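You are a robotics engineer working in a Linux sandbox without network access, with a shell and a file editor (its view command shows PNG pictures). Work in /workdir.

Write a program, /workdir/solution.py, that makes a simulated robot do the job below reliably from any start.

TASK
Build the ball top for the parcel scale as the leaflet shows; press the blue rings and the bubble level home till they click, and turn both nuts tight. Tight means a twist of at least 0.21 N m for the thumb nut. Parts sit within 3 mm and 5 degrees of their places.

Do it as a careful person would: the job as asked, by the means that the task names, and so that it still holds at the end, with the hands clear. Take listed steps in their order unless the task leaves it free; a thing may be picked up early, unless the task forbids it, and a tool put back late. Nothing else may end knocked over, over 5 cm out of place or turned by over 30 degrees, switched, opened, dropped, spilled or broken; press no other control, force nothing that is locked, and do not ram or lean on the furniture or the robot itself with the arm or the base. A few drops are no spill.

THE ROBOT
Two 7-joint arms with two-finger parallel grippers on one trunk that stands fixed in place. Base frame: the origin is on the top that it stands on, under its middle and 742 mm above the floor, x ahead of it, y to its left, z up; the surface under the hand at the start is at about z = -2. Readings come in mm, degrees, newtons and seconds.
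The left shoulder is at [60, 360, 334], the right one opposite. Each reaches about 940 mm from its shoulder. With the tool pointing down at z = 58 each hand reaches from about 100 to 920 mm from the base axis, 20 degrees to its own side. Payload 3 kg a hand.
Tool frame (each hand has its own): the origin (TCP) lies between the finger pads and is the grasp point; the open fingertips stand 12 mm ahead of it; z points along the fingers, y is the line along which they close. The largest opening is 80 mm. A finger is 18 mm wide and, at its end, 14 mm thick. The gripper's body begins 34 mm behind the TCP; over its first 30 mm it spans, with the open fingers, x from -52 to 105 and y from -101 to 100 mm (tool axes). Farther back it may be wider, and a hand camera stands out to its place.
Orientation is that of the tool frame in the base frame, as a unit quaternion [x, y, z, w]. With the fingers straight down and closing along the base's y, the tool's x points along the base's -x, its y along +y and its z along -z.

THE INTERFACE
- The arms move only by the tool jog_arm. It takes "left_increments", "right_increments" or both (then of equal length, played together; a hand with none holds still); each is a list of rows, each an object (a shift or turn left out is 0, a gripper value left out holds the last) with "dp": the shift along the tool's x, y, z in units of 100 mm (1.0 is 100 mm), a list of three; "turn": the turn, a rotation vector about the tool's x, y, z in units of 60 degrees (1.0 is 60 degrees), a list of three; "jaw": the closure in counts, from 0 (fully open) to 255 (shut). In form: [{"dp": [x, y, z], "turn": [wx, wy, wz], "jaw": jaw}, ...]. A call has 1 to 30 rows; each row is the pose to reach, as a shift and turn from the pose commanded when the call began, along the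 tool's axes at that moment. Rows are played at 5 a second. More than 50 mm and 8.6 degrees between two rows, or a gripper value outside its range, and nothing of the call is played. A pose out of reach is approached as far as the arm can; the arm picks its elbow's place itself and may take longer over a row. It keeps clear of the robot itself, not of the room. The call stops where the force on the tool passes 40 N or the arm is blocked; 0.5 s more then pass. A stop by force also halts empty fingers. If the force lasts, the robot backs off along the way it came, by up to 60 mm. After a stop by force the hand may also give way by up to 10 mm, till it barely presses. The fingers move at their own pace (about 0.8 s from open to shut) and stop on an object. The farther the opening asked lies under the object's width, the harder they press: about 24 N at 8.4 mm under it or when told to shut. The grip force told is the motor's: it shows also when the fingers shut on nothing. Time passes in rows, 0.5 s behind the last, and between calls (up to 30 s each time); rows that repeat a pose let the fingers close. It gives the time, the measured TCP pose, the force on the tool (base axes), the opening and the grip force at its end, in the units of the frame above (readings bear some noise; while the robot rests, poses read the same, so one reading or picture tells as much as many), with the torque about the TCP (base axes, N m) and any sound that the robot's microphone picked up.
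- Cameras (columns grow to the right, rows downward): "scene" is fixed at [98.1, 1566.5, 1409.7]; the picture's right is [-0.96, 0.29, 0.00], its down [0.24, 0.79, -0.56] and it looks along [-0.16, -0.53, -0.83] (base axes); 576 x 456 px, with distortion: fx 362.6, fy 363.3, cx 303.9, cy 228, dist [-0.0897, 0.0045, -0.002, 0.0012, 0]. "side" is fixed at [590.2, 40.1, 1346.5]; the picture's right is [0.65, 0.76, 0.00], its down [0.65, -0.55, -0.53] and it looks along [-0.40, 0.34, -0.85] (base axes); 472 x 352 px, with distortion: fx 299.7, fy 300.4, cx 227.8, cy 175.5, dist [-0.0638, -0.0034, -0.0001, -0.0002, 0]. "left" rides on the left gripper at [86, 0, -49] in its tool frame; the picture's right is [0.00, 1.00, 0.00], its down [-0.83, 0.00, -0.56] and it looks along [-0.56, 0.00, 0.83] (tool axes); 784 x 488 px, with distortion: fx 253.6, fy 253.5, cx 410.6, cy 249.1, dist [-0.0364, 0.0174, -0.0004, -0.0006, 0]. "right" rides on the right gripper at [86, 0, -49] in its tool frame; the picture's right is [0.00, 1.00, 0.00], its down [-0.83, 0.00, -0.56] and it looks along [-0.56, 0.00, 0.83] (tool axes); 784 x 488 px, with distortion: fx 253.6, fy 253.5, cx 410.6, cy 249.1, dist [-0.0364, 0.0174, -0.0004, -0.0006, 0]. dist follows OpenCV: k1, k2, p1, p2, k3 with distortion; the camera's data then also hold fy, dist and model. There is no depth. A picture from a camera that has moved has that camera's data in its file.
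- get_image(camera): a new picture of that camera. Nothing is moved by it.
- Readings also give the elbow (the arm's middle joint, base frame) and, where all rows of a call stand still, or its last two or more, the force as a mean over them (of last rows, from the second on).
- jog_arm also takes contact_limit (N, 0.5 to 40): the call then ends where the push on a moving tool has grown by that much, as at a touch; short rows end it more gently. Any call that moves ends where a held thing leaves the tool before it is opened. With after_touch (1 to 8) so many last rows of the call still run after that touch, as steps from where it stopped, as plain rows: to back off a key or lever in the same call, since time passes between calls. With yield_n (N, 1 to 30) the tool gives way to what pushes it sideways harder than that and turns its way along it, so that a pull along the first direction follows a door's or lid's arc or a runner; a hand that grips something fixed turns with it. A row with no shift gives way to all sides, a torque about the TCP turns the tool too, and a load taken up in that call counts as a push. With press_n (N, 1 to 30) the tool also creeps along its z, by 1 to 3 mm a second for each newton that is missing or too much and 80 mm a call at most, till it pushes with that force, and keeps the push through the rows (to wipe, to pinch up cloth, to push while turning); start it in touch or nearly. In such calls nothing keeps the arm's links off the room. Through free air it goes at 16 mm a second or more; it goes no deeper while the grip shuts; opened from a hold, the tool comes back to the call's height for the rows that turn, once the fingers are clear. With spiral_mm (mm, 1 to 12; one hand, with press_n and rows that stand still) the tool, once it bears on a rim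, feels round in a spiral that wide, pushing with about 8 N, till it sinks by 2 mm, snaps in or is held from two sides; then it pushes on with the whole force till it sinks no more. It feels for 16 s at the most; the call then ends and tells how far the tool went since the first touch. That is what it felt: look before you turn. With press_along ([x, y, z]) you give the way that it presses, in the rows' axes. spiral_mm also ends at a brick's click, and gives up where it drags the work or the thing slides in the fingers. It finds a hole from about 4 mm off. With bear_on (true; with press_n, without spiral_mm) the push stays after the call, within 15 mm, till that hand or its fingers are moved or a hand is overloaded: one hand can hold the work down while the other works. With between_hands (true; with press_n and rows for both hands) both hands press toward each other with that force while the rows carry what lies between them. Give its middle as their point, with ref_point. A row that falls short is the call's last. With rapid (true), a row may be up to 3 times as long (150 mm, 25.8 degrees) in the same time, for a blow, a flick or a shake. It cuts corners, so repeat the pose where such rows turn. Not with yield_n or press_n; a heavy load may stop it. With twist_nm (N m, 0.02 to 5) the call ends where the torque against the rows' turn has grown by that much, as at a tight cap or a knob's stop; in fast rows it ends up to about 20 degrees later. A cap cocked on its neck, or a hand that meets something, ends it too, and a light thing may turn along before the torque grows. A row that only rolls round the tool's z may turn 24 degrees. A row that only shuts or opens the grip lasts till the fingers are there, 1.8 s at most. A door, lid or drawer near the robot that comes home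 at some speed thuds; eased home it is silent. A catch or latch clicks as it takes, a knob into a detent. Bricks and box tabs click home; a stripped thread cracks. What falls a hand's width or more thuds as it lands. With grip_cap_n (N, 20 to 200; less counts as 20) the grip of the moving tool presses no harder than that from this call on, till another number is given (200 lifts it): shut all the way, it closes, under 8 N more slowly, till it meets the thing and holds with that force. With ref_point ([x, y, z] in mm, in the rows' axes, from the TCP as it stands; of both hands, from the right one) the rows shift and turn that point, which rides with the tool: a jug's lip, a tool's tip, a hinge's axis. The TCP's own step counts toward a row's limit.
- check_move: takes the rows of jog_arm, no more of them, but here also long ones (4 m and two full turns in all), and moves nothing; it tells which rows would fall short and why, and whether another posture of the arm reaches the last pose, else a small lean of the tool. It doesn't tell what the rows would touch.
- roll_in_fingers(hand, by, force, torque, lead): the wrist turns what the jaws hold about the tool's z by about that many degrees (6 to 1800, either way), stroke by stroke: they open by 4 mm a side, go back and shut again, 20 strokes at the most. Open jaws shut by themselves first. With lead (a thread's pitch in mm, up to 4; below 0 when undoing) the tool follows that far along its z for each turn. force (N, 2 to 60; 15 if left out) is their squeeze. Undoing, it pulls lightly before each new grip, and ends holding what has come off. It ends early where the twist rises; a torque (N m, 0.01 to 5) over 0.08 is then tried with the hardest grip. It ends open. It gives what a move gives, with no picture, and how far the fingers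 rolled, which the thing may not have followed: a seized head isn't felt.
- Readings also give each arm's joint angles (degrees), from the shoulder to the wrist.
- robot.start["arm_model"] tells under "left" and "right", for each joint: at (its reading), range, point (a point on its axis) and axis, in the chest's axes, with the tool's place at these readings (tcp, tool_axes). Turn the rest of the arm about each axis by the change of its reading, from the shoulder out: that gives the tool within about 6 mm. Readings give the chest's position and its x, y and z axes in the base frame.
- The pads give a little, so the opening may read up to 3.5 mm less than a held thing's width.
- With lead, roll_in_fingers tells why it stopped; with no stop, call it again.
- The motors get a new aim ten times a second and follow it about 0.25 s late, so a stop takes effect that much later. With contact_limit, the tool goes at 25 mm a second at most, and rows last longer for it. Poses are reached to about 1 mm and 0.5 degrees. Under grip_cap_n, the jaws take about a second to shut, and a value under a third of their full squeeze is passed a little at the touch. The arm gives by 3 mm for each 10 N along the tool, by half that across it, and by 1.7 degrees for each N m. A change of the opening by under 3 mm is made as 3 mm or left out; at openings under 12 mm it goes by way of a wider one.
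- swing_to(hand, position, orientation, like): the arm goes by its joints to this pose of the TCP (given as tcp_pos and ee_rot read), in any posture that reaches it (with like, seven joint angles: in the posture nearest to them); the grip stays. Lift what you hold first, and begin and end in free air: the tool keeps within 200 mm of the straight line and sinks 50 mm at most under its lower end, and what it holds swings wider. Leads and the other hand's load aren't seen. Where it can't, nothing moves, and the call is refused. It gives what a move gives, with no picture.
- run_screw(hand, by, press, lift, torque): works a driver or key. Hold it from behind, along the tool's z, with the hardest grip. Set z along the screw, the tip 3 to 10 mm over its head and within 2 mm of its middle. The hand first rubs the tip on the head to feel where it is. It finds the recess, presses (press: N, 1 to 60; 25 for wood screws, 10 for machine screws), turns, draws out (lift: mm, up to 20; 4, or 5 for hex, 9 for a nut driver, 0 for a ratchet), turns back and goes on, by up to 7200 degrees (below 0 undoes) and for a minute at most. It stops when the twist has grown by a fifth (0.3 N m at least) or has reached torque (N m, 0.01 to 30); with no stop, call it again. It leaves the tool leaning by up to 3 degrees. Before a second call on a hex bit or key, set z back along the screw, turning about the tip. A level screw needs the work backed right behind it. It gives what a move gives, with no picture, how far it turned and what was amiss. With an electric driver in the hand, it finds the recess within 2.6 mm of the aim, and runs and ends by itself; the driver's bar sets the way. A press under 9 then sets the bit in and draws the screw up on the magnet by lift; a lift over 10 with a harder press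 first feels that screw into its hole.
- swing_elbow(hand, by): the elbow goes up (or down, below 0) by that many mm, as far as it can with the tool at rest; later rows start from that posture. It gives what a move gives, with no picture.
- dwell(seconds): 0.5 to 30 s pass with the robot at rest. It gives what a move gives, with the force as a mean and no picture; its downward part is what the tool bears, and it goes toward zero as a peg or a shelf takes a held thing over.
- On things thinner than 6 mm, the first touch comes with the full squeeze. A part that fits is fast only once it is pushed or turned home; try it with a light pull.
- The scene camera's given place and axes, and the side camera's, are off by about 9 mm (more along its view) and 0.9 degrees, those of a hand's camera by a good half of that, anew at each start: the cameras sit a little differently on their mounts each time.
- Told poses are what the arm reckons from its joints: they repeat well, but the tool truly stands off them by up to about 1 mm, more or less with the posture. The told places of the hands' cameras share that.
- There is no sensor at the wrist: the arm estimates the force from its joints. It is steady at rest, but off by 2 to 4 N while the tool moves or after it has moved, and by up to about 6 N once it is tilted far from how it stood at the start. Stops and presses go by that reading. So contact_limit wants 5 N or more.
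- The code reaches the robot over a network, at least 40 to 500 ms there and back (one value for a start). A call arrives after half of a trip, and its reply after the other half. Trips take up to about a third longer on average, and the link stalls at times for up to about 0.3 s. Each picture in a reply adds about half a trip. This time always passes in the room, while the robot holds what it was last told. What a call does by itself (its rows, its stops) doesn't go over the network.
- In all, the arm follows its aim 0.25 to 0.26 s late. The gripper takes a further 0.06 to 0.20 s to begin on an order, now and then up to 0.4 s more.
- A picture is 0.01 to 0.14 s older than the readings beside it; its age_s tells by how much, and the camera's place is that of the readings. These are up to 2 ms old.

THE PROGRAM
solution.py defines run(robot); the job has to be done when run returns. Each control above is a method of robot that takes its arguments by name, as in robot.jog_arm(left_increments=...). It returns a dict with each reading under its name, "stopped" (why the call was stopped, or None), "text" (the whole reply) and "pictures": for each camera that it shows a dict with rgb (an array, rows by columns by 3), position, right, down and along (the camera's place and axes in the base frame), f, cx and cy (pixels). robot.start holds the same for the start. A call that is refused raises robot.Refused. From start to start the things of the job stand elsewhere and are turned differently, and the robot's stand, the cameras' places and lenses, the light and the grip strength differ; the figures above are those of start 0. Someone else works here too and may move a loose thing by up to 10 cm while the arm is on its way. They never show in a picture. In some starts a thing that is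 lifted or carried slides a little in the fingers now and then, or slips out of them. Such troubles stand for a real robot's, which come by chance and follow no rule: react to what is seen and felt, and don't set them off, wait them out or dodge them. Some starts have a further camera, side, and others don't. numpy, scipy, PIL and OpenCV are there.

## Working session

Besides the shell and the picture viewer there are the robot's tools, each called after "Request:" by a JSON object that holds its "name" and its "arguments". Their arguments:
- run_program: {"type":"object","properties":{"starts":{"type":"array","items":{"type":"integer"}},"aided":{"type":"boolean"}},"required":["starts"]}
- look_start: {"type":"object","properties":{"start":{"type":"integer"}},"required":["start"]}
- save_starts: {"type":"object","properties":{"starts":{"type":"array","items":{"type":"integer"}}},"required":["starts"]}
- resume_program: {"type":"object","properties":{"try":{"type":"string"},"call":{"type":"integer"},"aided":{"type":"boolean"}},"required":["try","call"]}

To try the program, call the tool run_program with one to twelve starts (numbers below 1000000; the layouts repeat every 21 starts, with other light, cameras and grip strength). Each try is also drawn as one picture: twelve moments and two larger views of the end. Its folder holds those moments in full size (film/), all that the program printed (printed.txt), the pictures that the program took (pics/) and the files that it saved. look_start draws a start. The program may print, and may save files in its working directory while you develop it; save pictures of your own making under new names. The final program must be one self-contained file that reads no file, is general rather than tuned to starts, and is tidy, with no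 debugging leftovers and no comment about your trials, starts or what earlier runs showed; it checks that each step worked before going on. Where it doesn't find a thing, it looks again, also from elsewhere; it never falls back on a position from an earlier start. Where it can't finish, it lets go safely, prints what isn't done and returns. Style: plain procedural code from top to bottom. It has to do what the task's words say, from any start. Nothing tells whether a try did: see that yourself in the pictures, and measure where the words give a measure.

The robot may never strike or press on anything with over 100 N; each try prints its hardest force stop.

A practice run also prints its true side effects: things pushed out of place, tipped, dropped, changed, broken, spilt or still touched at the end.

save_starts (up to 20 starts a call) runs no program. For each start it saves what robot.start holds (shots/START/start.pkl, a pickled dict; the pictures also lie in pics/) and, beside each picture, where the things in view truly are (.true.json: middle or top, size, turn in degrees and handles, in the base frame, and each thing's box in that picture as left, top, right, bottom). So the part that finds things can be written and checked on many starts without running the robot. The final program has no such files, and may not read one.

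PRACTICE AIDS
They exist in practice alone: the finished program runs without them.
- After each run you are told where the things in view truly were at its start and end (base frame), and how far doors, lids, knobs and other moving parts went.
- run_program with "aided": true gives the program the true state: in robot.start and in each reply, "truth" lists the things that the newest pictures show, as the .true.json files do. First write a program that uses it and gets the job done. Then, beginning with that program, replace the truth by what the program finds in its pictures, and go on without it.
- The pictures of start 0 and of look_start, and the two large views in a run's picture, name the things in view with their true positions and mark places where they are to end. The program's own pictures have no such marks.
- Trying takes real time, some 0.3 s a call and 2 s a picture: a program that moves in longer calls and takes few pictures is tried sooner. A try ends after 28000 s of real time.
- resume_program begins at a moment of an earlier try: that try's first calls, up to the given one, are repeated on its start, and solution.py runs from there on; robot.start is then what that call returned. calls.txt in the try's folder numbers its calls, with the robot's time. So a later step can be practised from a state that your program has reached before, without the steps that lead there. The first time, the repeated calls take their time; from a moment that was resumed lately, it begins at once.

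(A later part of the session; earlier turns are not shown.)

```bash
cd /workdir && ls && python sm.py 065
```

```text
__pycache__
aq.sh
at.sh
balls.pkl
build.sh
c1.txt
c2.txt
cam.py
closeups.pkl
dev.py
e1.py
e2.py
e3.py
ed.py
exp_old.py
exp_old2.py
fallback1.py
final.py
g.sh
inject.py
ld.py
lg.sh
log.py
main.py
mk.py
mont.py
pics
resume.txt
runs
s1.txt
s2.txt
shots
sim.py
sim2.py
sims.sh
sm.py
sol_dev.py
solution.py
src
src_bak1
src_bak10
src_bak2
src_bak3
src_bak4
src_bak5
src_bak6
src_bak7
src_bak8
src_bak9
stands.py
start0
strip.py
t1.py
t10.py
t100.py
t11.py
t12.py
t13.py
t14.py
t15.py
t16.py
t17.py
t18.py
t2.py
t20.py
t21.py
t22.py
t23.py
t24.py
t25.py
t26.py
t3.py
t30.py
t31.py
t32.py
t33.py
t34.py
t35.py
t36.py
t37.py
t38.py
t39.py
t4.py
t40.py
t41.py
t42.py
t43.py
t44.py
t45.py
t46.py
t47.py
t48.py
t49.py
t5.py
t50.py
t51.py
t52.py
t53.py
t54.py
t55.py
t56.py
t57.py
t58.py
t59.py
t6.py
t60.py
t61.py
t62.py
t63.py
t64.py
t65.py
t66.py
t67.py
t68.py
t69.py
t7.py
t70.py
t71.py
t72.py
t73.py
t74.py
t75.py
t76.py
t77.py
t78.py
t79.py
t8.py
t80.py
t81.py
t82.py
t83.py
t84.py
t85.py
t86.py
t87.py
t88.py
t89.py
t9.py
t90.py
t91.py
t92.py
t93.py
t94.py
t95.py
t96.py
t97.py
t98.py
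t99.py
tr.py
v
065_start167  SHIFT [0. 0.]|cu|cu|cu12|cu-12|cu-12|ba(0.2) FAIL@213 looka|ba|ba(0.0) FAIL@260 looka|ba|ba-12|ri|ri|riR|ri12|riR-33~|riR-12|le|ba|nus 2100:T-0.11 2130:T-0.18|nus 2110:T0.04 2140:T-0.15
065_start168  SHIFT [0. 0.]|cu|cu|cu|cu|cu|ba|ba|ba|ba|ba12|ri|ri|ri|ri|ri-12|les|bas(0.41) FAIL@451 looka(0.5)|nu 310:T0.01 620:F-0.28 2120:T0.03 2750:T-0.11 2780:T0.13|nu-12~|nu 2110:T-0.19 2140:T-0.21
065_start169  SHIFT [0. 0.]|cu|cu|cu|cu|cu-12 SLIP@161 FAIL@162 looka|Uc-12~|cu|ba|ba|ba|ba|ba24(0.22) FAIL@308 looka|ri|riR|ri-12|ri-12|ba~ RAKE None looka|ba~ RAKE (array([180.3, 658.7, looka|riR-33~|riR|le|ba held[ 1 0 -3 0 0]|nu 900:T0.01 1200:T0.01 2420:T-0.18 2450:T-0.21|nu 2110:T-0.14 2140:T-0.17
065_start170  SHIFT [-100. 10.]|ri~ SHIFT [-100. 10.] SHIFT [0. 0.]|cus|cu|cu12 looka(0.17) looke
065_start171  SHIFT [0. 0.]|cu|cuR|cuR|cu-12|cuR-36~|cuR-12|ba|ba|ba|ba|baR|ri-12|riR|ri|ri|riR|leR|ba|nu 2090:T-0.09 2120:T-0.24|nu HIT@592 2400:T0.11 2430:T-0.2
065_start172  SHIFT [0. 0.]|cu|cu|cu|cu12 held[-1 0 2 0 0]|cuR-24|ba|ba|ba(0.11) FAIL@244 looka|ba12|ba12|ri|ri|ri|riR-12|riR-12 FAIL@412 looka|ri-12|le|ba(0.48)|nu 2100:T-0.09 2130:T-0.14|nu 2110:T-0.2 2430:T0.04 2460:T-0.17(0.59)
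```

```bash
cd /workdir && cat build.sh && cat strip.py && cat sol_dev.py && sh build.sh; python strip.py; wc final.py
```

```text
cd /workdir; cat src/*.py > main.py
"""dev: main.py without its debugging lines -> final.py"""
import re
s=open('main.py').read()
s=s.replace('w.dbg, depth, normal =','_, depth, normal =')
s='\n'.join(l for l in s.split('\n') if not re.match(r'\s*(w\.robot\.(note|save)\(|best\.dbg\b)',l))
assert 'dbg' not in s and '.note(' not in s
compile(s,'final','exec'); open('final.py','w').write(s)
for i,l in enumerate(s.split('\n'),1):
    if len(l)>120: print(i,len(l),l.strip()[:70])
print(s.count('\n'),'lines')
import sys,os; sys.path.insert(0,'/workdir')
import main
from log import Log,restore
def run(robot):
    robot=Log(robot)
    if robot.start['time']>5:
        f=min((l.split() for l in open('/workdir/resume.txt')),key=lambda l:abs(float(l[0])-robot.start['time']))[1]; robot.n=int(f.split('state')[-1][:-2])+(robot.start is not robot._r.start)
        main.told_bracket=lambda w,h:None; main.take_stock=lambda w:(restore(w,f),main.note_obstacles(w))
        mr=main.make_room; main.make_room=lambda w:w.built or mr(w)
        if os.path.exists('/workdir/exp.py'):
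            import exp; main.build=exp.build
    elif 'truth' in robot.start:
        import inject; inject.install()
    main.run(robot)
2370 lines
  2370  16138 122033 final.py
```

```bash
cd /workdir; ls runs | tail -8; cat aq.sh; sh aq.sh 065_start171 585 600 300
```

```text
063_start166
064_start163
065_start167
065_start168
065_start169
065_start170
065_start171
065_start172
#!/bin/sh
# aq.sh run from to: log with joints
sed -n "/^$2 /,/^$3 /p" runs/$1/log.txt | grep -v "^saved" | sed -e 's/np.[a-z]*64//g' -e 's/ Mz [^ ]*//' -e 's/ [0-9]*s\/[0-9]* / /' -e 's/  */ /g' -e 's/stopped in row \([0-9]*\) ([a-z]* hand):/STOP\1/' -e 's/F changed by as much.*/touch/' -e 's/(the readings are.*//' -e 's/jog_a //' -e 's/\[ /[/g' -e 's/ \]/]/g'| cut -c1-${4:-200}
585 l [190. 72.3 74.3] F [0 1 2] op 38.0 q [-14 -42 100 163 81 42 76] 
586 l [187.3 73. 73.5] F [-10 4 1] op 27.9 q [-13 -42 100 163 81 42 76] 
587 l twist=0.294 [189.4 74.2 73.8] F [0 0 -10] op 27.9 q [-42 -4 114 170 21 9 -186] 
588 l [189.7 74.3 73.9] F [0 -1 0] op 38.0 q [-41 -4 112 170 20 9 -185] 
 stroke 300 False 0.19
589 l [190. 72.9 73.7] F [0 0 0] op 38.0 q [-42 -4 114 170 22 10 -186] 
590 l [190.3 72.4 73.2] F [-3 1 1] op 38.2 q [-14 -42 101 163 82 42 76] 
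591 l [187.7 72.4 71.8] F [-9 0 0] op 27.7 q [-14 -42 101 163 82 42 76] 
592 l twist=0.294 [189.9 73.3 71.5] F [0 0 0] op 27.5 q [-20 -27 104 164 72 28 -52] STOP8 F passed its limit at 40 N 
593 l [189.9 73.3 71.5] F [0 0 0] op 37.6 q [-20 -27 104 164 72 28 -52] 
 stroke 290 False 0.07
594 l [190.2 72.7 73.2] F [1 0 0] op 37.6 q [-19 -27 103 164 71 28 -52] 
595 l [190.1 72.5 72.7] F [-1 -1 0] op 37.6 q [-14 -43 101 162 82 43 94] 
596 l [190.4 72.4 72.7] F [0 -1 1] op 27.5 q [-14 -43 101 162 82 43 93] 
597 l twist=0.294 [189.1 74.1 72.] F [0 -3 -5] op 27.3 q [-40 -6 114 169 31 10 -167] STOP15 the torque grew by the amount asked; cp is now the measured one
598 l [189.1 74.3 72.] F [-1 0 0] op 38.4 q [-40 -6 114 169 31 10 -167] 
 stroke 310 True 0.11
599 l [188.6 73.7 71.9] F [0 0 0] op 38.4 q [-28 -13 109 166 52 15 -121] 
600 l [188.6 73.7 71.9] F [1 -2 -2] op 27.3 q [-28 -13 109 166 52 15 -121] 
```

```bash
cd /workdir && sed -n 1,520p final.py
```

```text
"""Builds the ball top: cups, balls, rings, bubble level, stop bar and thumb nuts, in the leaflet's order.

Lengths are in mm, angles in degrees, places in the base frame unless a name says otherwise.
"""
from collections import namedtuple
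from itertools import product
from types import SimpleNamespace

import cv2
import numpy as np
from scipy.optimize import least_squares
from scipy.spatial.transform import Rotation

UP = np.array([0.0, 0.0, 1.0])
TOOL_DOWN = np.diag([-1.0, 1.0, -1.0])

# The right arm as (link offset, joint offset, twist) per joint; the left arm is its mirror image.
LINKS = [(0, 334, 0), (0, 0, -90), (0, 316, 90), (82.5, 0, 90), (-82.5, 384, -90), (0, 0, 90), (88, 207, 90)]
JOINT_SIGN = np.array([1, 1, 1, -1, 1, -1, 1])
JOINT_ZERO = np.array([0, 0, 0, 0, 0, 180, 180])
JOINT_RANGE = np.array([[-164, -99, -164, 6, -164, -33, -209], [164, 99, 164, 174, 164, 179, 119]], float)
EASY_POSTURE = np.array([0, -10, 0, 130, 0, 50, -20], float)
BASE = np.array([60.0, 360.0, 0.0])
SIDE = {"left": 1, "right": -1}
OTHER = {"left": "right", "right": "left"}
# Spheres that wrap an arm: (link, x, y, z in that link's frame, radius). Link 6 is the tool frame.
SPHERES = np.array([
    (0, 0, -75, 0, 62), (0, 0, -30, -20, 62), (0, 0, -35, -70, 60), (0, 0, -5, -120, 60), (0, 0, 0, -170, 60),
    (1, 0, 0, 75, 62), (1, 0, -20, 30, 62), (1, 0, -70, 35, 60), (1, 0, -120, 5, 60), (1, 0, -170, 0, 60),
    (2, 0, 0, -100, 60), (2, 30, 25, -50, 58), (2, 82, 60, 0, 57),
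    (3, 0, 0, 0, 57), (3, 0, 0, 60, 57), (3, -50, 45, 25, 58), (3, -82, 95, 0, 60),
    (4, 0, 0, -220, 60), (4, 0, 50, -175, 50), (4, 0, 80, -125, 36), (4, 0, 90, -70, 38), (4, 0, 70, 0, 60),
    (5, 0, 0, 0, 54), (5, 85, -10, 0, 52), (5, 85, 35, 0, 54),
    (6, 0, 0, -135, 52), (6, 0, 55, -125, 36), (6, 0, -55, -125, 36), (6, 0, 72, -66, 40), (6, 0, -72, -66, 40),
    (6, 0, 25, -66, 42), (6, 0, -25, -66, 42), (6, 50, 0, -85, 28), (6, 90, 0, -62, 34), (6, -40, 0, -42, 28),
    (6, 0, 0, -15, 32)], float)
FIRST_WRIST_SPHERE, FIRST_HAND_SPHERE = 20, 25
# Spheres for the arms' bases and for the mast between them; the mast's are slimmer by the margin that it doesn't need.
FIXED_SPHERES = np.array(
    [(x, y, z, r) for y in (360, -360) for x, z, r in ((60, 35, 74), (60, 95, 68), (-20, 40, 85))]
    + [(0, 0, 10, 40), (-130, 0, 890, 90)]
    + [(-15 - 0.24 * rise, 0, 100 + rise, 20) for rise in range(0, 800, 40)], float)
# The bases and the mast's foot in the height map: (x, y, half length, half width, rounding, top).
BODY_BLOCKS = [(60, 360, 0, 0, 78, 140), (60, -360, 0, 0, 78, 140), (0, 0, 0, 0, 64, 50), (0, 0, 0, 0, 50, 90),
               (-30, 0, 98, 20, 6, 105)]
# The robot takes no part of a hand into a cylinder of this size round each base.
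GUARD_RADIUS, GUARD_TOP = 101.5, 170.0
# Half the side of the flat plate under each base.
BASE_MAT = 108.0
SWING_MARGIN, JOG_MARGIN = 38.0, 16.0
CAMERA_IN_TOOL, CAMERA_SLANT = np.array([86.0, 0.0, -49.0]), 34.0
MOUNT_TURN = 0.5
# The edges of a wide open finger's dark block that the hand's camera sees, in the tool frame.
BLOCK_EDGES = [((6.9, 43, 11), (6.9, 49.5, 11)), ((-6.9, 42, -6.5), (-6.9, 47, -6.5)),
               ((6.9, 50.55, 10), (6.9, 50.55, -4.5))]
FINGERTIP, FINGER_POINTS = 12.0, 42
LIFT, HOVER = 80.0, 50.0

# Height maps of the bench.
CELL, MAP_CORNER, MAP_SHAPE = 3.0, np.array([-450.0, -900.0]), (600, 780)
MARGINS = (0, 3, 7, 14, 28)
# What each of the margins costs a plan when the fingers or the palm don't keep it.
COLLISION = 100.0
FINGER_CRAMP, PALM_CRAMP = [COLLISION, 2.8, 0.8, 0.3, 0.1], [COLLISION, 7, 3, 1.1, 0.4]
TALLEST_THING, WALL_HEIGHT = 360.0, 3000.0
# Where the survey looks, as seen from the platter: ahead, to the left, and the camera's yaw and slant.
HIGH_SPOTS = [(240 + 45 * (-1) ** k, 480 - 120 * k, 8 * k - 32, 26) for k in range(9)]
LOW_SPOTS = ([(-130 - 45 * (-1) ** k, 105 * k - 315, 36 - 12 * k, 4) for k in range(7)] + [(-40, 370, -20, 12)]
             + [(120 - 45 * (-1) ** k, 360 - 103 * k, 0, 16) for k in range(8)])
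GAP_SPOTS = [(190, 330, -50, 12), (270, 270, -75, 12)]
HIGH_SURVEY, LOW_SURVEY = 560.0, 330.0

# The platter, in its own frame; heights count from the bench.
PLATTER_HALF, PLATTER_TOP, STUD_TOP = np.array([120.0, 85.0]), 30.0, 67.0
CUP_HOLES = [(-80, 20), (80, 20), (0, -8), (-80, -52), (80, -52)]
LEVEL_HOLE, BAR_SPOT = (0, -63), (0, 70)
STUDS = [(-90, 70), (90, 70)]
HANDLES, WEB_OPENING = [((0, -8), (-80, -52)), ((0, -8), (80, -52))], 77.0
CUP_HOLE_RADIUS, LEVEL_HOLE_RADIUS = 15.35, 10.5

# The parts. One with a length is gripped across it, at one of the slides from its middle. A part is gripped at the
# height grip over its base, and then the opening reads width. Its base first meets the platter or what is on it at the
# height entry, and ends at the height seat; it can be set in with the hand pitched up to lean. Rims are circles
# (radius, height, half), of which the near half shows (1), the far half (-1) or all (0).
Kind = namedtuple("Kind", "length radius height width grip spots entry seat lean rims pitches slides",
                  defaults=([], 0, 0, -1, [], (0, 12, -12, 24, -24, -33, 36, -36, 46, 53, 60), [0]))
KINDS = {
    "cup": Kind(length=0, radius=19.0, height=32.0, width=31.0, grip=37.5, spots=CUP_HOLES, entry=30.0, seat=10.0,
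                lean=24, rims=[(12.75, 31.4, 0), (15.7, 31.9, -1), (14.75, 2.2, 1)]),
    "ball": Kind(length=0, radius=12.5, height=25.0, width=23.5, grip=17.5, spots=CUP_HOLES, entry=42.0, seat=25.5,
                 lean=24),
    "ring": Kind(length=0, radius=20.0, height=11.5, width=38.6, grip=15.5, spots=CUP_HOLES, entry=44.0, seat=33.0,
                 lean=12, rims=[(11.3, 11.5, 0), (18.7, 11.3, -1), (19.9, 0.1, 1)]),
    "level": Kind(length=0, radius=10.0, height=20.0, width=18.8, grip=25.0, spots=[LEVEL_HOLE], entry=30.0, seat=20.0,
                  lean=12, rims=[(7.6, 19.8, 0), (9.6, 19.7, -1), (9.7, 0.8, 1)]),
    "bar": Kind(length=220.0, radius=10.0, height=26.0, width=19.6, grip=22.0, spots=[BAR_SPOT], entry=67.0, seat=30.0,
                lean=24, slides=range(-96, 97, 24)),
    "nut": Kind(length=0, radius=14.5, height=16.0, width=28.0, grip=18.0, spots=STUDS, entry=67.0, seat=56.0,
                lean=0, rims=[(3.1, 16, 0), (13.9, 15.3, -1), (14.05, 5.7, 1)]),
    "upturned cup": Kind(length=0, radius=19.0, height=32.0, width=28.2, grip=37.5,
                         rims=[(13, 32, 0), (19, 12, 1), (19, 9, 1), (15, 12, 1)]),
    "upturned ring": Kind(length=0, radius=20.0, height=11.5, width=38.6, grip=15.5,
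                          rims=[(19.9, 11.5, -1), (19.3, 1, 1), (11.3, 1, 0)]),
    "upturned nut": Kind(length=0, radius=14.5, height=16.0, width=28.0, grip=15.5,
                         rims=[(3.75, 16, 0), (8.5, 16, 0), (14, 0.5, 1)]),
    "upturned level": Kind(length=0, radius=10.0, height=20.0, width=18.8, grip=22.0,
                           rims=[(9.7, 20, -1), (9.7, 0.3, 1)]),
    "fallen cup": Kind(length=48.0, radius=19.0, height=38.0, width=37.0, grip=17.0, pitches=(-24, -33, 36, 46, 0)),
    "fallen nut": Kind(length=32.0, radius=14.5, height=27.0, width=28.0, grip=16.0, pitches=(-12, -24, 24, 36, 46, 0)),
    "fallen level": Kind(length=30.0, radius=10.0, height=20.0, width=18.8, grip=16.0, pitches=(-33, 46, 0)),
    "fallen bar": Kind(length=220.0, radius=13.0, height=20.0, width=25.6, grip=17.0, pitches=(0, -12, -24, -33),
                       slides=range(-96, -23, 24)),
    "rake bar": Kind(length=220.0, radius=10.0, height=26.0, width=19.6, grip=22.0, pitches=(0, -24, -33),
                     slides=[-100])}
# A stray part lies any way up. It is gripped wherever there is room and put on a free patch, where it settles.
STRAYS = {"stray " + kind: Kind(length=0, radius=radius, height=2 * radius, width=0.0, grip=15.5)
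          for kind, radius in (("cup", 22.0), ("ball", 13.0), ("ring", 21.0), ("level", 13.0), ("nut", 15.0))}
KINDS.update(STRAYS)
# Round parts that can lie on their side: their pose then, with the top toward x, and cylinders (radius, from, to).
LYING = {"fallen cup": (np.array([-23.4, 0, 14, 0, 77]), [(15, 0, 20), (19, 20, 23), (16, 23, 32), (12.75, 32, 32)]),
         "fallen nut": (np.array([-11.5, 0, 6.1, 0, 46]), [(8.5, 0, 5.7), (14.05, 5.7, 15.5), (3.1, 16, 16)]),
         "fallen level": (np.array([-15, 0, 9.7, 0, 90]), [(9.7, 0, 20)])}
STREAKS = {"fallen cup": [-30, -10, 10, 30], "fallen nut": [], "fallen level": [-50, -40, -30, 30, 40, 50]}
ORDER = ("cup", "ball", "ring", "level", "bar", "nut")
# The shapes that are looked for, in this order, and the others that may be mistaken for them.
UPRIGHT = ("bar", "ring", "level", "nut", "cup", "ball")
TUMBLED = ("fallen cup", "upturned nut", "fallen nut", "fallen level")
LOOKALIKES = {"cup": "upturned cup", "nut": "fallen nut", "upturned nut": "fallen nut", "fallen nut": "nut",
              "fallen level": "upturned level"}
# The shapes that are scored by their contour alone.
FIT_GAINS = {"bar": 1.0, "fallen bar": 1.0, "fallen cup": 3.6, "fallen level": 2.2}
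BAR_HALF, BAR_HOLE = 110.0, 90.0
CLICKING, STANDING_CUPS, FLAT_RINGS = ("ring", "level"), ("cup", "upturned cup"), ("ring", "upturned ring")
LEAST_SCORE, CLEAR_SCORE, LEAST_FALLEN_SCORE = 0.5, 0.7, 0.8
GLINT_HEIGHT, WHOLE_BENCH = 18.7, 680.0
NUT_OPENING, TIGHT = 38.0, 0.21


class Unfinished(Exception):
    """A step can't be done; the text says which."""


# ---------------------------------------------------------------- geometry and kinematics

def unit(v):
    v = np.asarray(v, float)
    return v / (np.linalg.norm(v, axis=-1, keepdims=True) + 1e-12)


def turn(vector):
    """The rotation matrix of a rotation vector."""
    return Rotation.from_rotvec(vector, degrees=True).as_matrix()


def turn_vector(matrix):
    return Rotation.from_matrix(matrix).as_rotvec(degrees=True)


def tool_axes(yaw, pitch=0.0):
    """Fingers down, the camera facing along yaw; a positive pitch makes the camera look more steeply."""
    return turn([0, 0, yaw]) @ turn([0, pitch, 0]) @ TOOL_DOWN


def heading(v):
    return np.degrees(np.arctan2(v[1], v[0]))


def shoulder(hand):
    return BASE * [1, SIDE[hand], 1]


def link_frames(hand, joints):
    """Origins (n, 7, 3) and axes (n, 7, 3, 3) of the links; the last link is the tool."""
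    angles = np.radians(np.atleast_2d(joints) * JOINT_SIGN + JOINT_ZERO) * -SIDE[hand]
    cos, sin = np.cos(angles)[..., None], np.sin(angles)[..., None]
    x, y, z = np.eye(3)[:, None] * np.ones((len(angles), 1))
    origin, origins, axes = shoulder(hand), [], []
    for i, (offset, length, twist) in enumerate(LINKS):
        if twist:
            way = np.sign(twist) * -SIDE[hand]
            y, z = way * z, -way * y
        origin = origin + offset * x + length * z
        x, y = cos[:, i] * x + sin[:, i] * y, cos[:, i] * y - sin[:, i] * x
        origins.append(origin)
        axes.append(np.stack([x, y, z], -1))
    return np.stack(origins, 1), np.stack(axes, 1)


def solve_joints(hand, joints, places, axes, steps, ease=0.0):
    """Damped inverse kinematics for many poses at once; ease draws the joints away from their ends."""
    joints = np.array(np.atleast_2d(joints), float)
    low, high = JOINT_RANGE[0] + 1.5, JOINT_RANGE[1] - 1.5
    for step in range(steps + 1):
        origins, frames = link_frames(hand, joints)
        twist = np.radians(turn_vector(axes @ frames[:, 6].transpose(0, 2, 1)))
        error = np.hstack([(places - origins[:, 6]) / 300, twist])
        if step == steps:
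            break
        spin = frames[..., 2] * (JOINT_SIGN * -SIDE[hand])[:, None]
        effect = np.concatenate([np.cross(spin, origins[:, 6:] - origins) / 300, spin], 2)
        drift = np.zeros_like(joints)
        if step < steps - 6:
            push = np.clip(low + 20 - joints, 0, None) - np.clip(joints - high + 20, 0, None)
            drift = ease * np.radians(push + (EASY_POSTURE - joints) * [0, 0.1, 0.3, 0, 0.1, 0, 0])
        wanted = error - np.einsum("njk,nj->nk", effect, drift)
        normal = effect.transpose(0, 2, 1) @ effect + 3e-4 * np.eye(6)
        change = np.degrees(drift + (effect @ np.linalg.solve(normal, wanted[..., None]))[..., 0])
        change /= np.maximum(np.abs(change).max(1, keepdims=True) / 20, 1)
        joints = np.clip(joints + change, low, high)
    return joints, np.linalg.norm(error, axis=1) < 0.001


def arm_spheres(hand, origins, frames):
    link, local = SPHERES[:, 0].astype(int), SPHERES[:, 1:4] * [1, -SIDE[hand], 1]
    return origins[:, link] + (frames[:, link] @ local[..., None])[..., 0]


# ---------------------------------------------------------------- clearance and planning

def cells(points):
    index = np.rint((np.asarray(points)[..., :2] - MAP_CORNER) / CELL).astype(int)
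    return np.clip(index[..., 0], 0, MAP_SHAPE[0] - 1), np.clip(index[..., 1], 0, MAP_SHAPE[1] - 1)


def map_points():
    return MAP_CORNER + CELL * np.stack(np.indices(MAP_SHAPE), -1)


def grow(heights, radius):
    reach = np.arange(-int(radius / CELL + 0.5), int(radius / CELL + 0.5) + 1) * CELL
    return cv2.dilate(heights, (np.hypot(*np.meshgrid(reach, reach)) <= radius + CELL / 2).astype(np.uint8))


def set_obstacles(w, heights):
    """Keeps a height map, grown by each of the margins for the hand, and for the arm's slim and thick links."""
    heights = heights.astype(np.float32)
    w.hand_maps = [grow(heights, margin) for margin in MARGINS]
    w.arm_map = np.maximum(grow(heights, 40) + 62, [grow(heights, radius) + 35 for radius in (55, 66)])


def hand_outline(opening):
    """Points on the underside and the flanks of the hand, in the tool frame."""
    finger = [(0, 12), (7, 12), (14, 12), (14, 0), (15, -10), (21, -22), (28, -34)]
    camera = [(42, -76), (57, -70), (72, -54), (80, -47), (89, -41), (99, -56), (110, -72)]
    points = [(x, s * (opening / 2 + y), z) for s in (1, -1) for x in (-9, 0, 9) for y, z in finger]
    points += [(x, y, -34) for x in (-16, -5, 5, 16) for y in np.linspace(-90, 90, 17)]
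    points += [(x, y, -52) for x in (-22, 22) for y in np.linspace(-92, 92, 25)]
    points += [(x, y, z) for x in (-13, -4, 4, 13) for y in (-101, 101) for z in (-50, -90)]
    points += [(x, y, -90) for x in (-26, 26) for y in (-90, -65, -40, 40, 65, 90)]
    points += [(x, y, z) for y in (-13, -4, 4, 13) for x, z in camera]
    points += [(x, y, -40) for x in (-28, -40, -51) for y in (-15, -5, 5, 15)]
    return np.array(points, float)


def intrusions(w, places, axes, outline, below):
    """For each margin and each tool pose, how many points of the outline come nearer than that to a thing.

    The share below of each margin also counts downward.
    """
    points = places[:, None] + outline @ axes.transpose(0, 2, 1)
    index, height = cells(points), points[..., 2] - w.bench
    return np.array([(height - below * margin <= grown[index]).sum(1) for margin, grown in zip(MARGINS, w.hand_maps)])


def hand_room(w, places, axes, outline, below=0.7):
    """For each tool pose, how many of the margins the outline keeps from all things; 0 is a collision."""
    return (intrusions(w, places, axes, outline, below) == 0).sum(0)


def sphere_gap(centres, radii, others, other_radii):
    square = (centres ** 2).sum(-1)[..., None] + (others ** 2).sum(-1)[..., None, :]
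    distance = np.sqrt(np.maximum(square - 2 * centres @ np.swapaxes(others, -1, -2), 0))
    return (distance - radii[:, None] - other_radii).min((-1, -2))


def arm_gap(w, hand, joints, other_joints, margin=SWING_MARGIN):
    """For each posture, the least gap from the arm to the room and, beyond the margin, to the robot's other parts."""
    centres, radii = arm_spheres(hand, *link_frames(hand, joints)), SPHERES[:, 4]
    other = arm_spheres(OTHER[hand], *link_frames(OTHER[hand], other_joints))[0]
    wrist, palm = FIRST_WRIST_SPHERE, FIRST_HAND_SPHERE
    links, thick = centres[:, 10:palm + 1], np.int8(radii[10:palm + 1] > 55)
    return np.min([sphere_gap(centres[:, wrist:], radii[wrist:], centres[:, :10], radii[:10]) - margin,
                   sphere_gap(centres[:, palm:], radii[palm:], centres[:, 10:19], radii[10:19]),
                   sphere_gap(centres[:, 10:], radii[10:], FIXED_SPHERES[:, :3], FIXED_SPHERES[:, 3]) - margin,
                   sphere_gap(centres[:, 10:], radii[10:], other, radii) - margin,
                   (links[..., 2] - w.bench - w.arm_map[(thick, *cells(links))]).min(1)], 0)


def joints_of(w, hand):
    return np.array(w.reading[hand + "_joint angles"], float)


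def pose_of(w, hand):
    return np.array(w.reading[hand + "_tcp_pos"], float), Rotation.from_quat(w.reading[hand + "_ee_rot"]).as_matrix()


def rest_posture(w, hand):
    """The hand drawn in high over its own shoulder; it is turned inward only on purpose, or for want of room.

    A hand that holds something stays put.
    """
    if len(w.load[hand]):
        return joints_of(w, hand)
    inmost = 0 if w.wall and w.wall[1] - w.wall[0] @ shoulder(hand)[:2] > 450 else 60
    bearing = w.rest_inward or np.clip(-SIDE[hand] * heading(pose_of(w, hand)[0] - shoulder(hand)), -90, inmost)
    return np.array([bearing, -45.0, 0.0, 105.0, 0.0, 120.0, 0.0])


def find_postures(w, hand, places, axes, seeds=14):
    """Clear postures for tool poses; gives the index of each one's pose, and its joints."""
    index = np.repeat(np.arange(len(places)), seeds)
    start = EASY_POSTURE + w.random.uniform(-1, 1, (len(index), 7)) * [0, 40, 90, 30, 160, 40, 0]
    start[::seeds] = EASY_POSTURE
    start[:, 0] = -SIDE[hand] * heading((places[index] - shoulder(hand)).T) - start[:, 2]
    roll = start[:, 0] + start[:, 2] - start[:, 4] + SIDE[hand] * heading(-axes[index, :, 0].T)
    start[:, 6] = (roll + 225) % 360 - 225
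    start[1::seeds] = joints_of(w, hand)
    joints, good = solve_joints(hand, start, places[index], axes[index], 45, ease=0.3)
    good &= arm_gap(w, hand, joints, rest_posture(w, OTHER[hand]), JOG_MARGIN) > 2
    return index[good], joints[good]


def rate_postures(w, hand, low, retreat=(), stay=0.0):
    """The postures after the tool has gone through the retreat, and how awkward each is; infinite if barred.

    The longer the stay, the worse is a tightly folded arm, since jogging lets it drift to its joints' ends.
    """
    (origins, frames), resting = link_frames(hand, low), rest_posture(w, OTHER[hand])
    high, gap, good = low, np.inf, np.ones(len(low), bool)
    for shift in retreat:
        gap = np.minimum(gap, arm_gap(w, hand, high, resting, JOG_MARGIN))
        high, reached = solve_joints(hand, high, origins[:, 6] + shift, frames[:, 6], 4)
        good &= reached
    gap = np.minimum(gap, arm_gap(w, hand, high, resting))
    spare = np.minimum(np.minimum(low, high) - JOINT_RANGE[0], JOINT_RANGE[1] - np.maximum(low, high))
    bend = np.minimum(low, high)[:, 3]
    good &= (gap > 2) & (spare.min(1) > 2) & (bend > 36) & (np.abs(high - low).max(1) < 50)
    for posture in w.dead_ends[hand]:
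        good &= np.abs(high - posture).max(1) > 25
    folded = np.clip(low[:, 3] - 163, 0, None) / 2 + np.clip(np.abs(low[:, 4]) - 60, 0, None) / 16
    cost = (np.clip(1 - spare / [20, 20, 20, 8, 20, 12, 25], 0, 1).sum(1) + np.clip(1 - gap / 30, 0, 1)
            + stay * folded + np.clip((55 - bend) / 20, 0, 1) + np.abs(high - low).max(1) / 100
            + np.abs(high[:, [2, 4]]).sum(1) / 120 + np.abs(high - joints_of(w, hand)).max(1) / 300)
    return high, np.where(good, cost, np.inf)


def retreats(w, rise, roundabout):
    """Ways out from a pose, each as its cost, how high it goes straight up and where it then ends."""
    yield 0, rise, rise * UP
    for factor, off_wall in product((2, 3.5), (0, 30)) if roundabout else ():
        yield factor - 1 + off_wall / 100, factor * rise, np.append(-off_wall * w.wall[0], factor * rise)
    for aside in circle(rise * UP, 80, 8)[:, 0] if roundabout else ():
        yield 6, rise / 2, aside


def guard_depth(places, axes, outline):
    """For each tool pose, how far an outline reaches into the zone that the robot keeps free round its bases."""
    x, y, z = (places[:, None] + outline @ np.swapaxes(axes, -1, -2)).T
    return GUARD_RADIUS - np.where(z < GUARD_TOP, np.hypot(x - BASE[0], np.abs(y) - BASE[1]), np.inf).min(0)


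def cramp(w, places, axes, opening):
    """For each tool pose, what the lack of room round the hand costs; after dead ends the bases get a wider berth."""
    fingers, palm = np.split(hand_outline(opening), [FINGER_POINTS])
    counts = np.vstack([intrusions(w, places, axes, fingers, 0), intrusions(w, places, axes, palm, 0.3)])
    depth = guard_depth(places, axes, hand_outline(opening)) + min(sum(map(len, w.dead_ends.values())), 3) / 2
    guard = COLLISION * (depth > 0) + 4 * np.maximum(depth + 2.5, 0)
    return (FINGER_CRAMP + PALM_CRAMP) @ ((counts > 0) + counts / 100) + guard


def best_pose(w, hand, places, axes, costs, opening, rise, roundabout=False, unwound=0.0, strokes=None):
    """The cheapest of some tool poses that has room for the hand, a posture for the arm and a way out; or None.

    With unwound, postures are preferred from which the wrist can go on turning clockwise. With strokes, the arm must
    also be able to take the tool through each pose's stroke and back.
    """
    costs, best = costs + cramp(w, places, axes, opening), None
    order = np.argsort(costs)[:np.sum(costs < COLLISION)]
    order = order[np.linalg.norm(places[order] - 207 * axes[order, :, 2] - shoulder(hand) - 334 * UP, axis=1) < 815]
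    for batch in (order[k:k + 36] for k in range(0, min(len(order), 360), 36)):
        if best and best.cost < costs[batch[0]] + 0.5:
            break
        index, low = find_postures(w, hand, places[batch], axes[batch])
        index = batch[index]
        for extra, lift, out in retreats(w, rise, roundabout) if len(index) else ():
            if best and best.cost < costs[index].min() + extra + 0.5:
                break
            upward, onward = np.linspace(0, lift * UP, int(3 + lift / 40))[1:], np.linspace(lift * UP, out, 5)[1:]
            retreat = np.vstack([upward, onward]) if extra else upward
            if strokes is not None:
                retreat = [share * strokes[index] for share in (0.25, 0.5, 0.75, 1.05, 0.7, 0.35, 0)] + list(retreat)
            high, cost = rate_postures(w, hand, low, retreat, 0.4 if roundabout else 1 + unwound)
            cost += costs[index] + extra + unwound * (JOINT_RANGE[1, 6] - SIDE[hand] * high[:, 6]) / 100
            cost += 4 * cramp(w, places[index] + out, axes[index], opening)
            for shift in onward if extra else ():
                squeeze = cramp(w, places[index] + shift, axes[index], opening)
                cost += np.where(squeeze > 14, np.inf, squeeze / 2)
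            if cost.min() < (best.cost if best else np.inf):
                k = index[cost.argmin()]
                best = SimpleNamespace(hand=hand, index=k, place=places[k], axes=axes[k], opening=opening,
                                       joints=high[cost.argmin()], lift=lift, out=out, cost=cost.min())
    return best


def way_cost(w, hand, stops, outline, ends):
    """The cost of swinging through some postures on a way between two ends; infinite if something is in the way."""
    sweeps = np.abs(np.diff(stops, axis=0)).max(1)
    legs = [ends] + [np.linspace(a, b, int(sweep) + 3) for a, b, sweep in zip(stops, stops[1:], sweeps)]
    joints = np.vstack(legs)
    origins, frames = link_frames(hand, joints)
    room = hand_room(w, origins[:, 6], frames[:, 6], outline)
    at_ends = np.abs(joints[:, None] - ends).max(2) < 8
    if not room[1] or (room < np.where(at_ends, np.minimum(room[:2], 3), 4).min(1)).any():
        return np.inf
    gap, heights = arm_gap(w, hand, joints, joints_of(w, OTHER[hand])), origins[:, 6, 2]
    if gap.min() < min(10, *gap[:2] - 1) or heights.max() > max(600, *heights[:2]) + 50:
        return np.inf
    for track in np.split(origins[:, 6], np.cumsum([len(leg) for leg in legs]))[1:-1]:
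        astray = np.linalg.norm(track - np.linspace(track[0], track[-1], len(track)), axis=1).max()
        if astray > 180 or track[:, 2].min() < track[[0, -1], 2].min() - 40:
            return np.inf
    return sweeps.sum() / 100 + 0.5 * len(stops) + heights.max() / 100 + 2 * np.mean(room < 5)


def search_way(w, hand, ends, outline):
    """Grows trees of clear swings from both ends till they meet; gives the postures to swing through, or None."""
    def clear(first, second):
        return np.isfinite(way_cost(w, hand, np.array([first, second]), outline, ends))

    trees, paths = [[ends[:1]], [ends[1:]]], [None, None]
    for count in range(1200):
        target = ends[0] + w.random.random(7) * (ends[1] - ends[0])
        target[1:6] += w.random.random() * (EASY_POSTURE - target)[1:6]
        target = np.clip(target + w.random.normal(0, 25, 7), JOINT_RANGE[0] + 5, JOINT_RANGE[1] - 5)
        for side in (count % 2, 1 - count % 2):
            path = min(trees[side], key=lambda branch: np.linalg.norm(branch[-1] - target))
            for stop in np.linspace(path[-1], target, int(np.abs(target - path[-1]).max() / 15) + 2)[1:]:
                if not clear(path[-1], stop):
                    break
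                path = np.vstack([path, stop])
                trees[side].append(path)
            target, paths[side] = path[-1], path
        if np.allclose(paths[0][-1], paths[1][-1]):
            way, kept = np.vstack([paths[0][:-1], paths[1][::-1]]), [0]
            while kept[-1] < len(way) - 1:
                onward = range(len(way) - 1, kept[-1], -1)
                kept.append(next((k for k in onward if clear(way[kept[-1]], way[k])), onward[-1]))
            return way[kept[1:]]
    return None


def find_way(w, hand, goal, outline, detour=False):
    """Postures to swing through to reach the goal: straight, over raised poses or by a detour; or None."""
    ends = np.array([joints_of(w, hand), goal])
    if not detour and np.isfinite(way_cost(w, hand, ends, outline, ends)):
        return ends[1:]
    between = np.array([ends[0], ends.mean(0), ends[1]])
    origins, frames = link_frames(hand, between)
    ways, raised = [], [between]
    for rise in (35, 80, 160, 260):
        lifted = solve_joints(hand, raised[-1], origins[:, 6] + rise * UP, frames[:, 6], 12)[0]
        raised.append(lifted)
        ways += [lifted[pick] for pick in ([0], [1], [2], [0, 2], [0, 1, 2]) if not detour]
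    for spread in (0, 8, 16, 30):
        for _ in range(50 if spread else 0):
            lifted = raised[w.random.integers(1, len(raised))].copy()
            lifted[1, 1:6] += w.random.random() * (EASY_POSTURE - lifted[1])[1:6]
            lifted[1] = np.clip(lifted[1] + w.random.normal(0, spread, 7), JOINT_RANGE[0] + 5, JOINT_RANGE[1] - 5)
            ways.append(lifted[[w.random.random() < 0.5, True, w.random.random() < 0.5]])
        costs = [way_cost(w, hand, np.vstack([ends[:1], way, ends[1:]]), outline, ends) for way in ways]
        if np.isfinite(costs).any():
            return np.vstack([ways[int(np.argmin(costs))], ends[1:]])
    return search_way(w, hand, ends, outline)


# ---------------------------------------------------------------- motion

def jaw_counts(opening):
    return int(np.clip(round(255 * (1 - opening / 80)), 0, 255))


def play(w, hand, rows, **options):
    """Plays rows, keeps track of the commanded pose and tells whether they all ran."""
    place, axes = w.aim[hand]
    w.reading = w.robot.jog_arm(**{hand + "_increments": rows}, **options)
    w.clicked |= any(sound in str(w.reading.get("heard")) for sound in ("snap", "click"))
    whole = not w.reading["stopped"] and "out of reach" not in w.reading["text"]
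    shift = axes @ np.array(rows[-1].get("dp", (0, 0, 0))) * 100
    if whole and "press_n" not in options:
        w.aim[hand] = place + shift, axes @ turn(np.array(rows[-1].get("turn", (0, 0, 0))) * 60)
    elif "on the row's line" in w.reading["text"] and "twist_nm" not in options:
        w.aim[hand] = place + unit(shift) * (unit(shift) @ (pose_of(w, hand)[0] - place)), axes
    else:
        w.aim[hand] = pose_of(w, hand)
    return whole


def move(w, hand, place, axes=None, speed=150.0, opening=None, **options):
    """Goes straight to a pose, at a speed in mm a second."""
    while True:
        start, start_axes = w.aim[hand]
        shift = start_axes.T @ (place - start)
        twist = np.zeros(3) if axes is None else turn_vector(start_axes.T @ axes)
        count = int(max(np.linalg.norm(shift) * 5 / speed, np.linalg.norm(twist) / 8)) + 1
        rows = [{"dp": (shift * k / count / 100).tolist(), "turn": (twist * k / count / 60).tolist()}
                for k in range(1, min(count, 30) + 1)]
        if opening is not None:
            rows[0]["jaw"] = jaw_counts(opening)
        whole = play(w, hand, rows, **options)
        if count <= 30 or not whole:
            return whole


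def shift_by(w, hand, shift, **options):
    return move(w, hand, w.aim[hand][0] + shift, **options)


def steer(w, hand, place, axes, **options):
    """Like move, but makes up for how far the tool now stands off its commanded pose."""
    (aimed, aimed_axes), (told, told_axes) = w.aim[hand], pose_of(w, hand)
```

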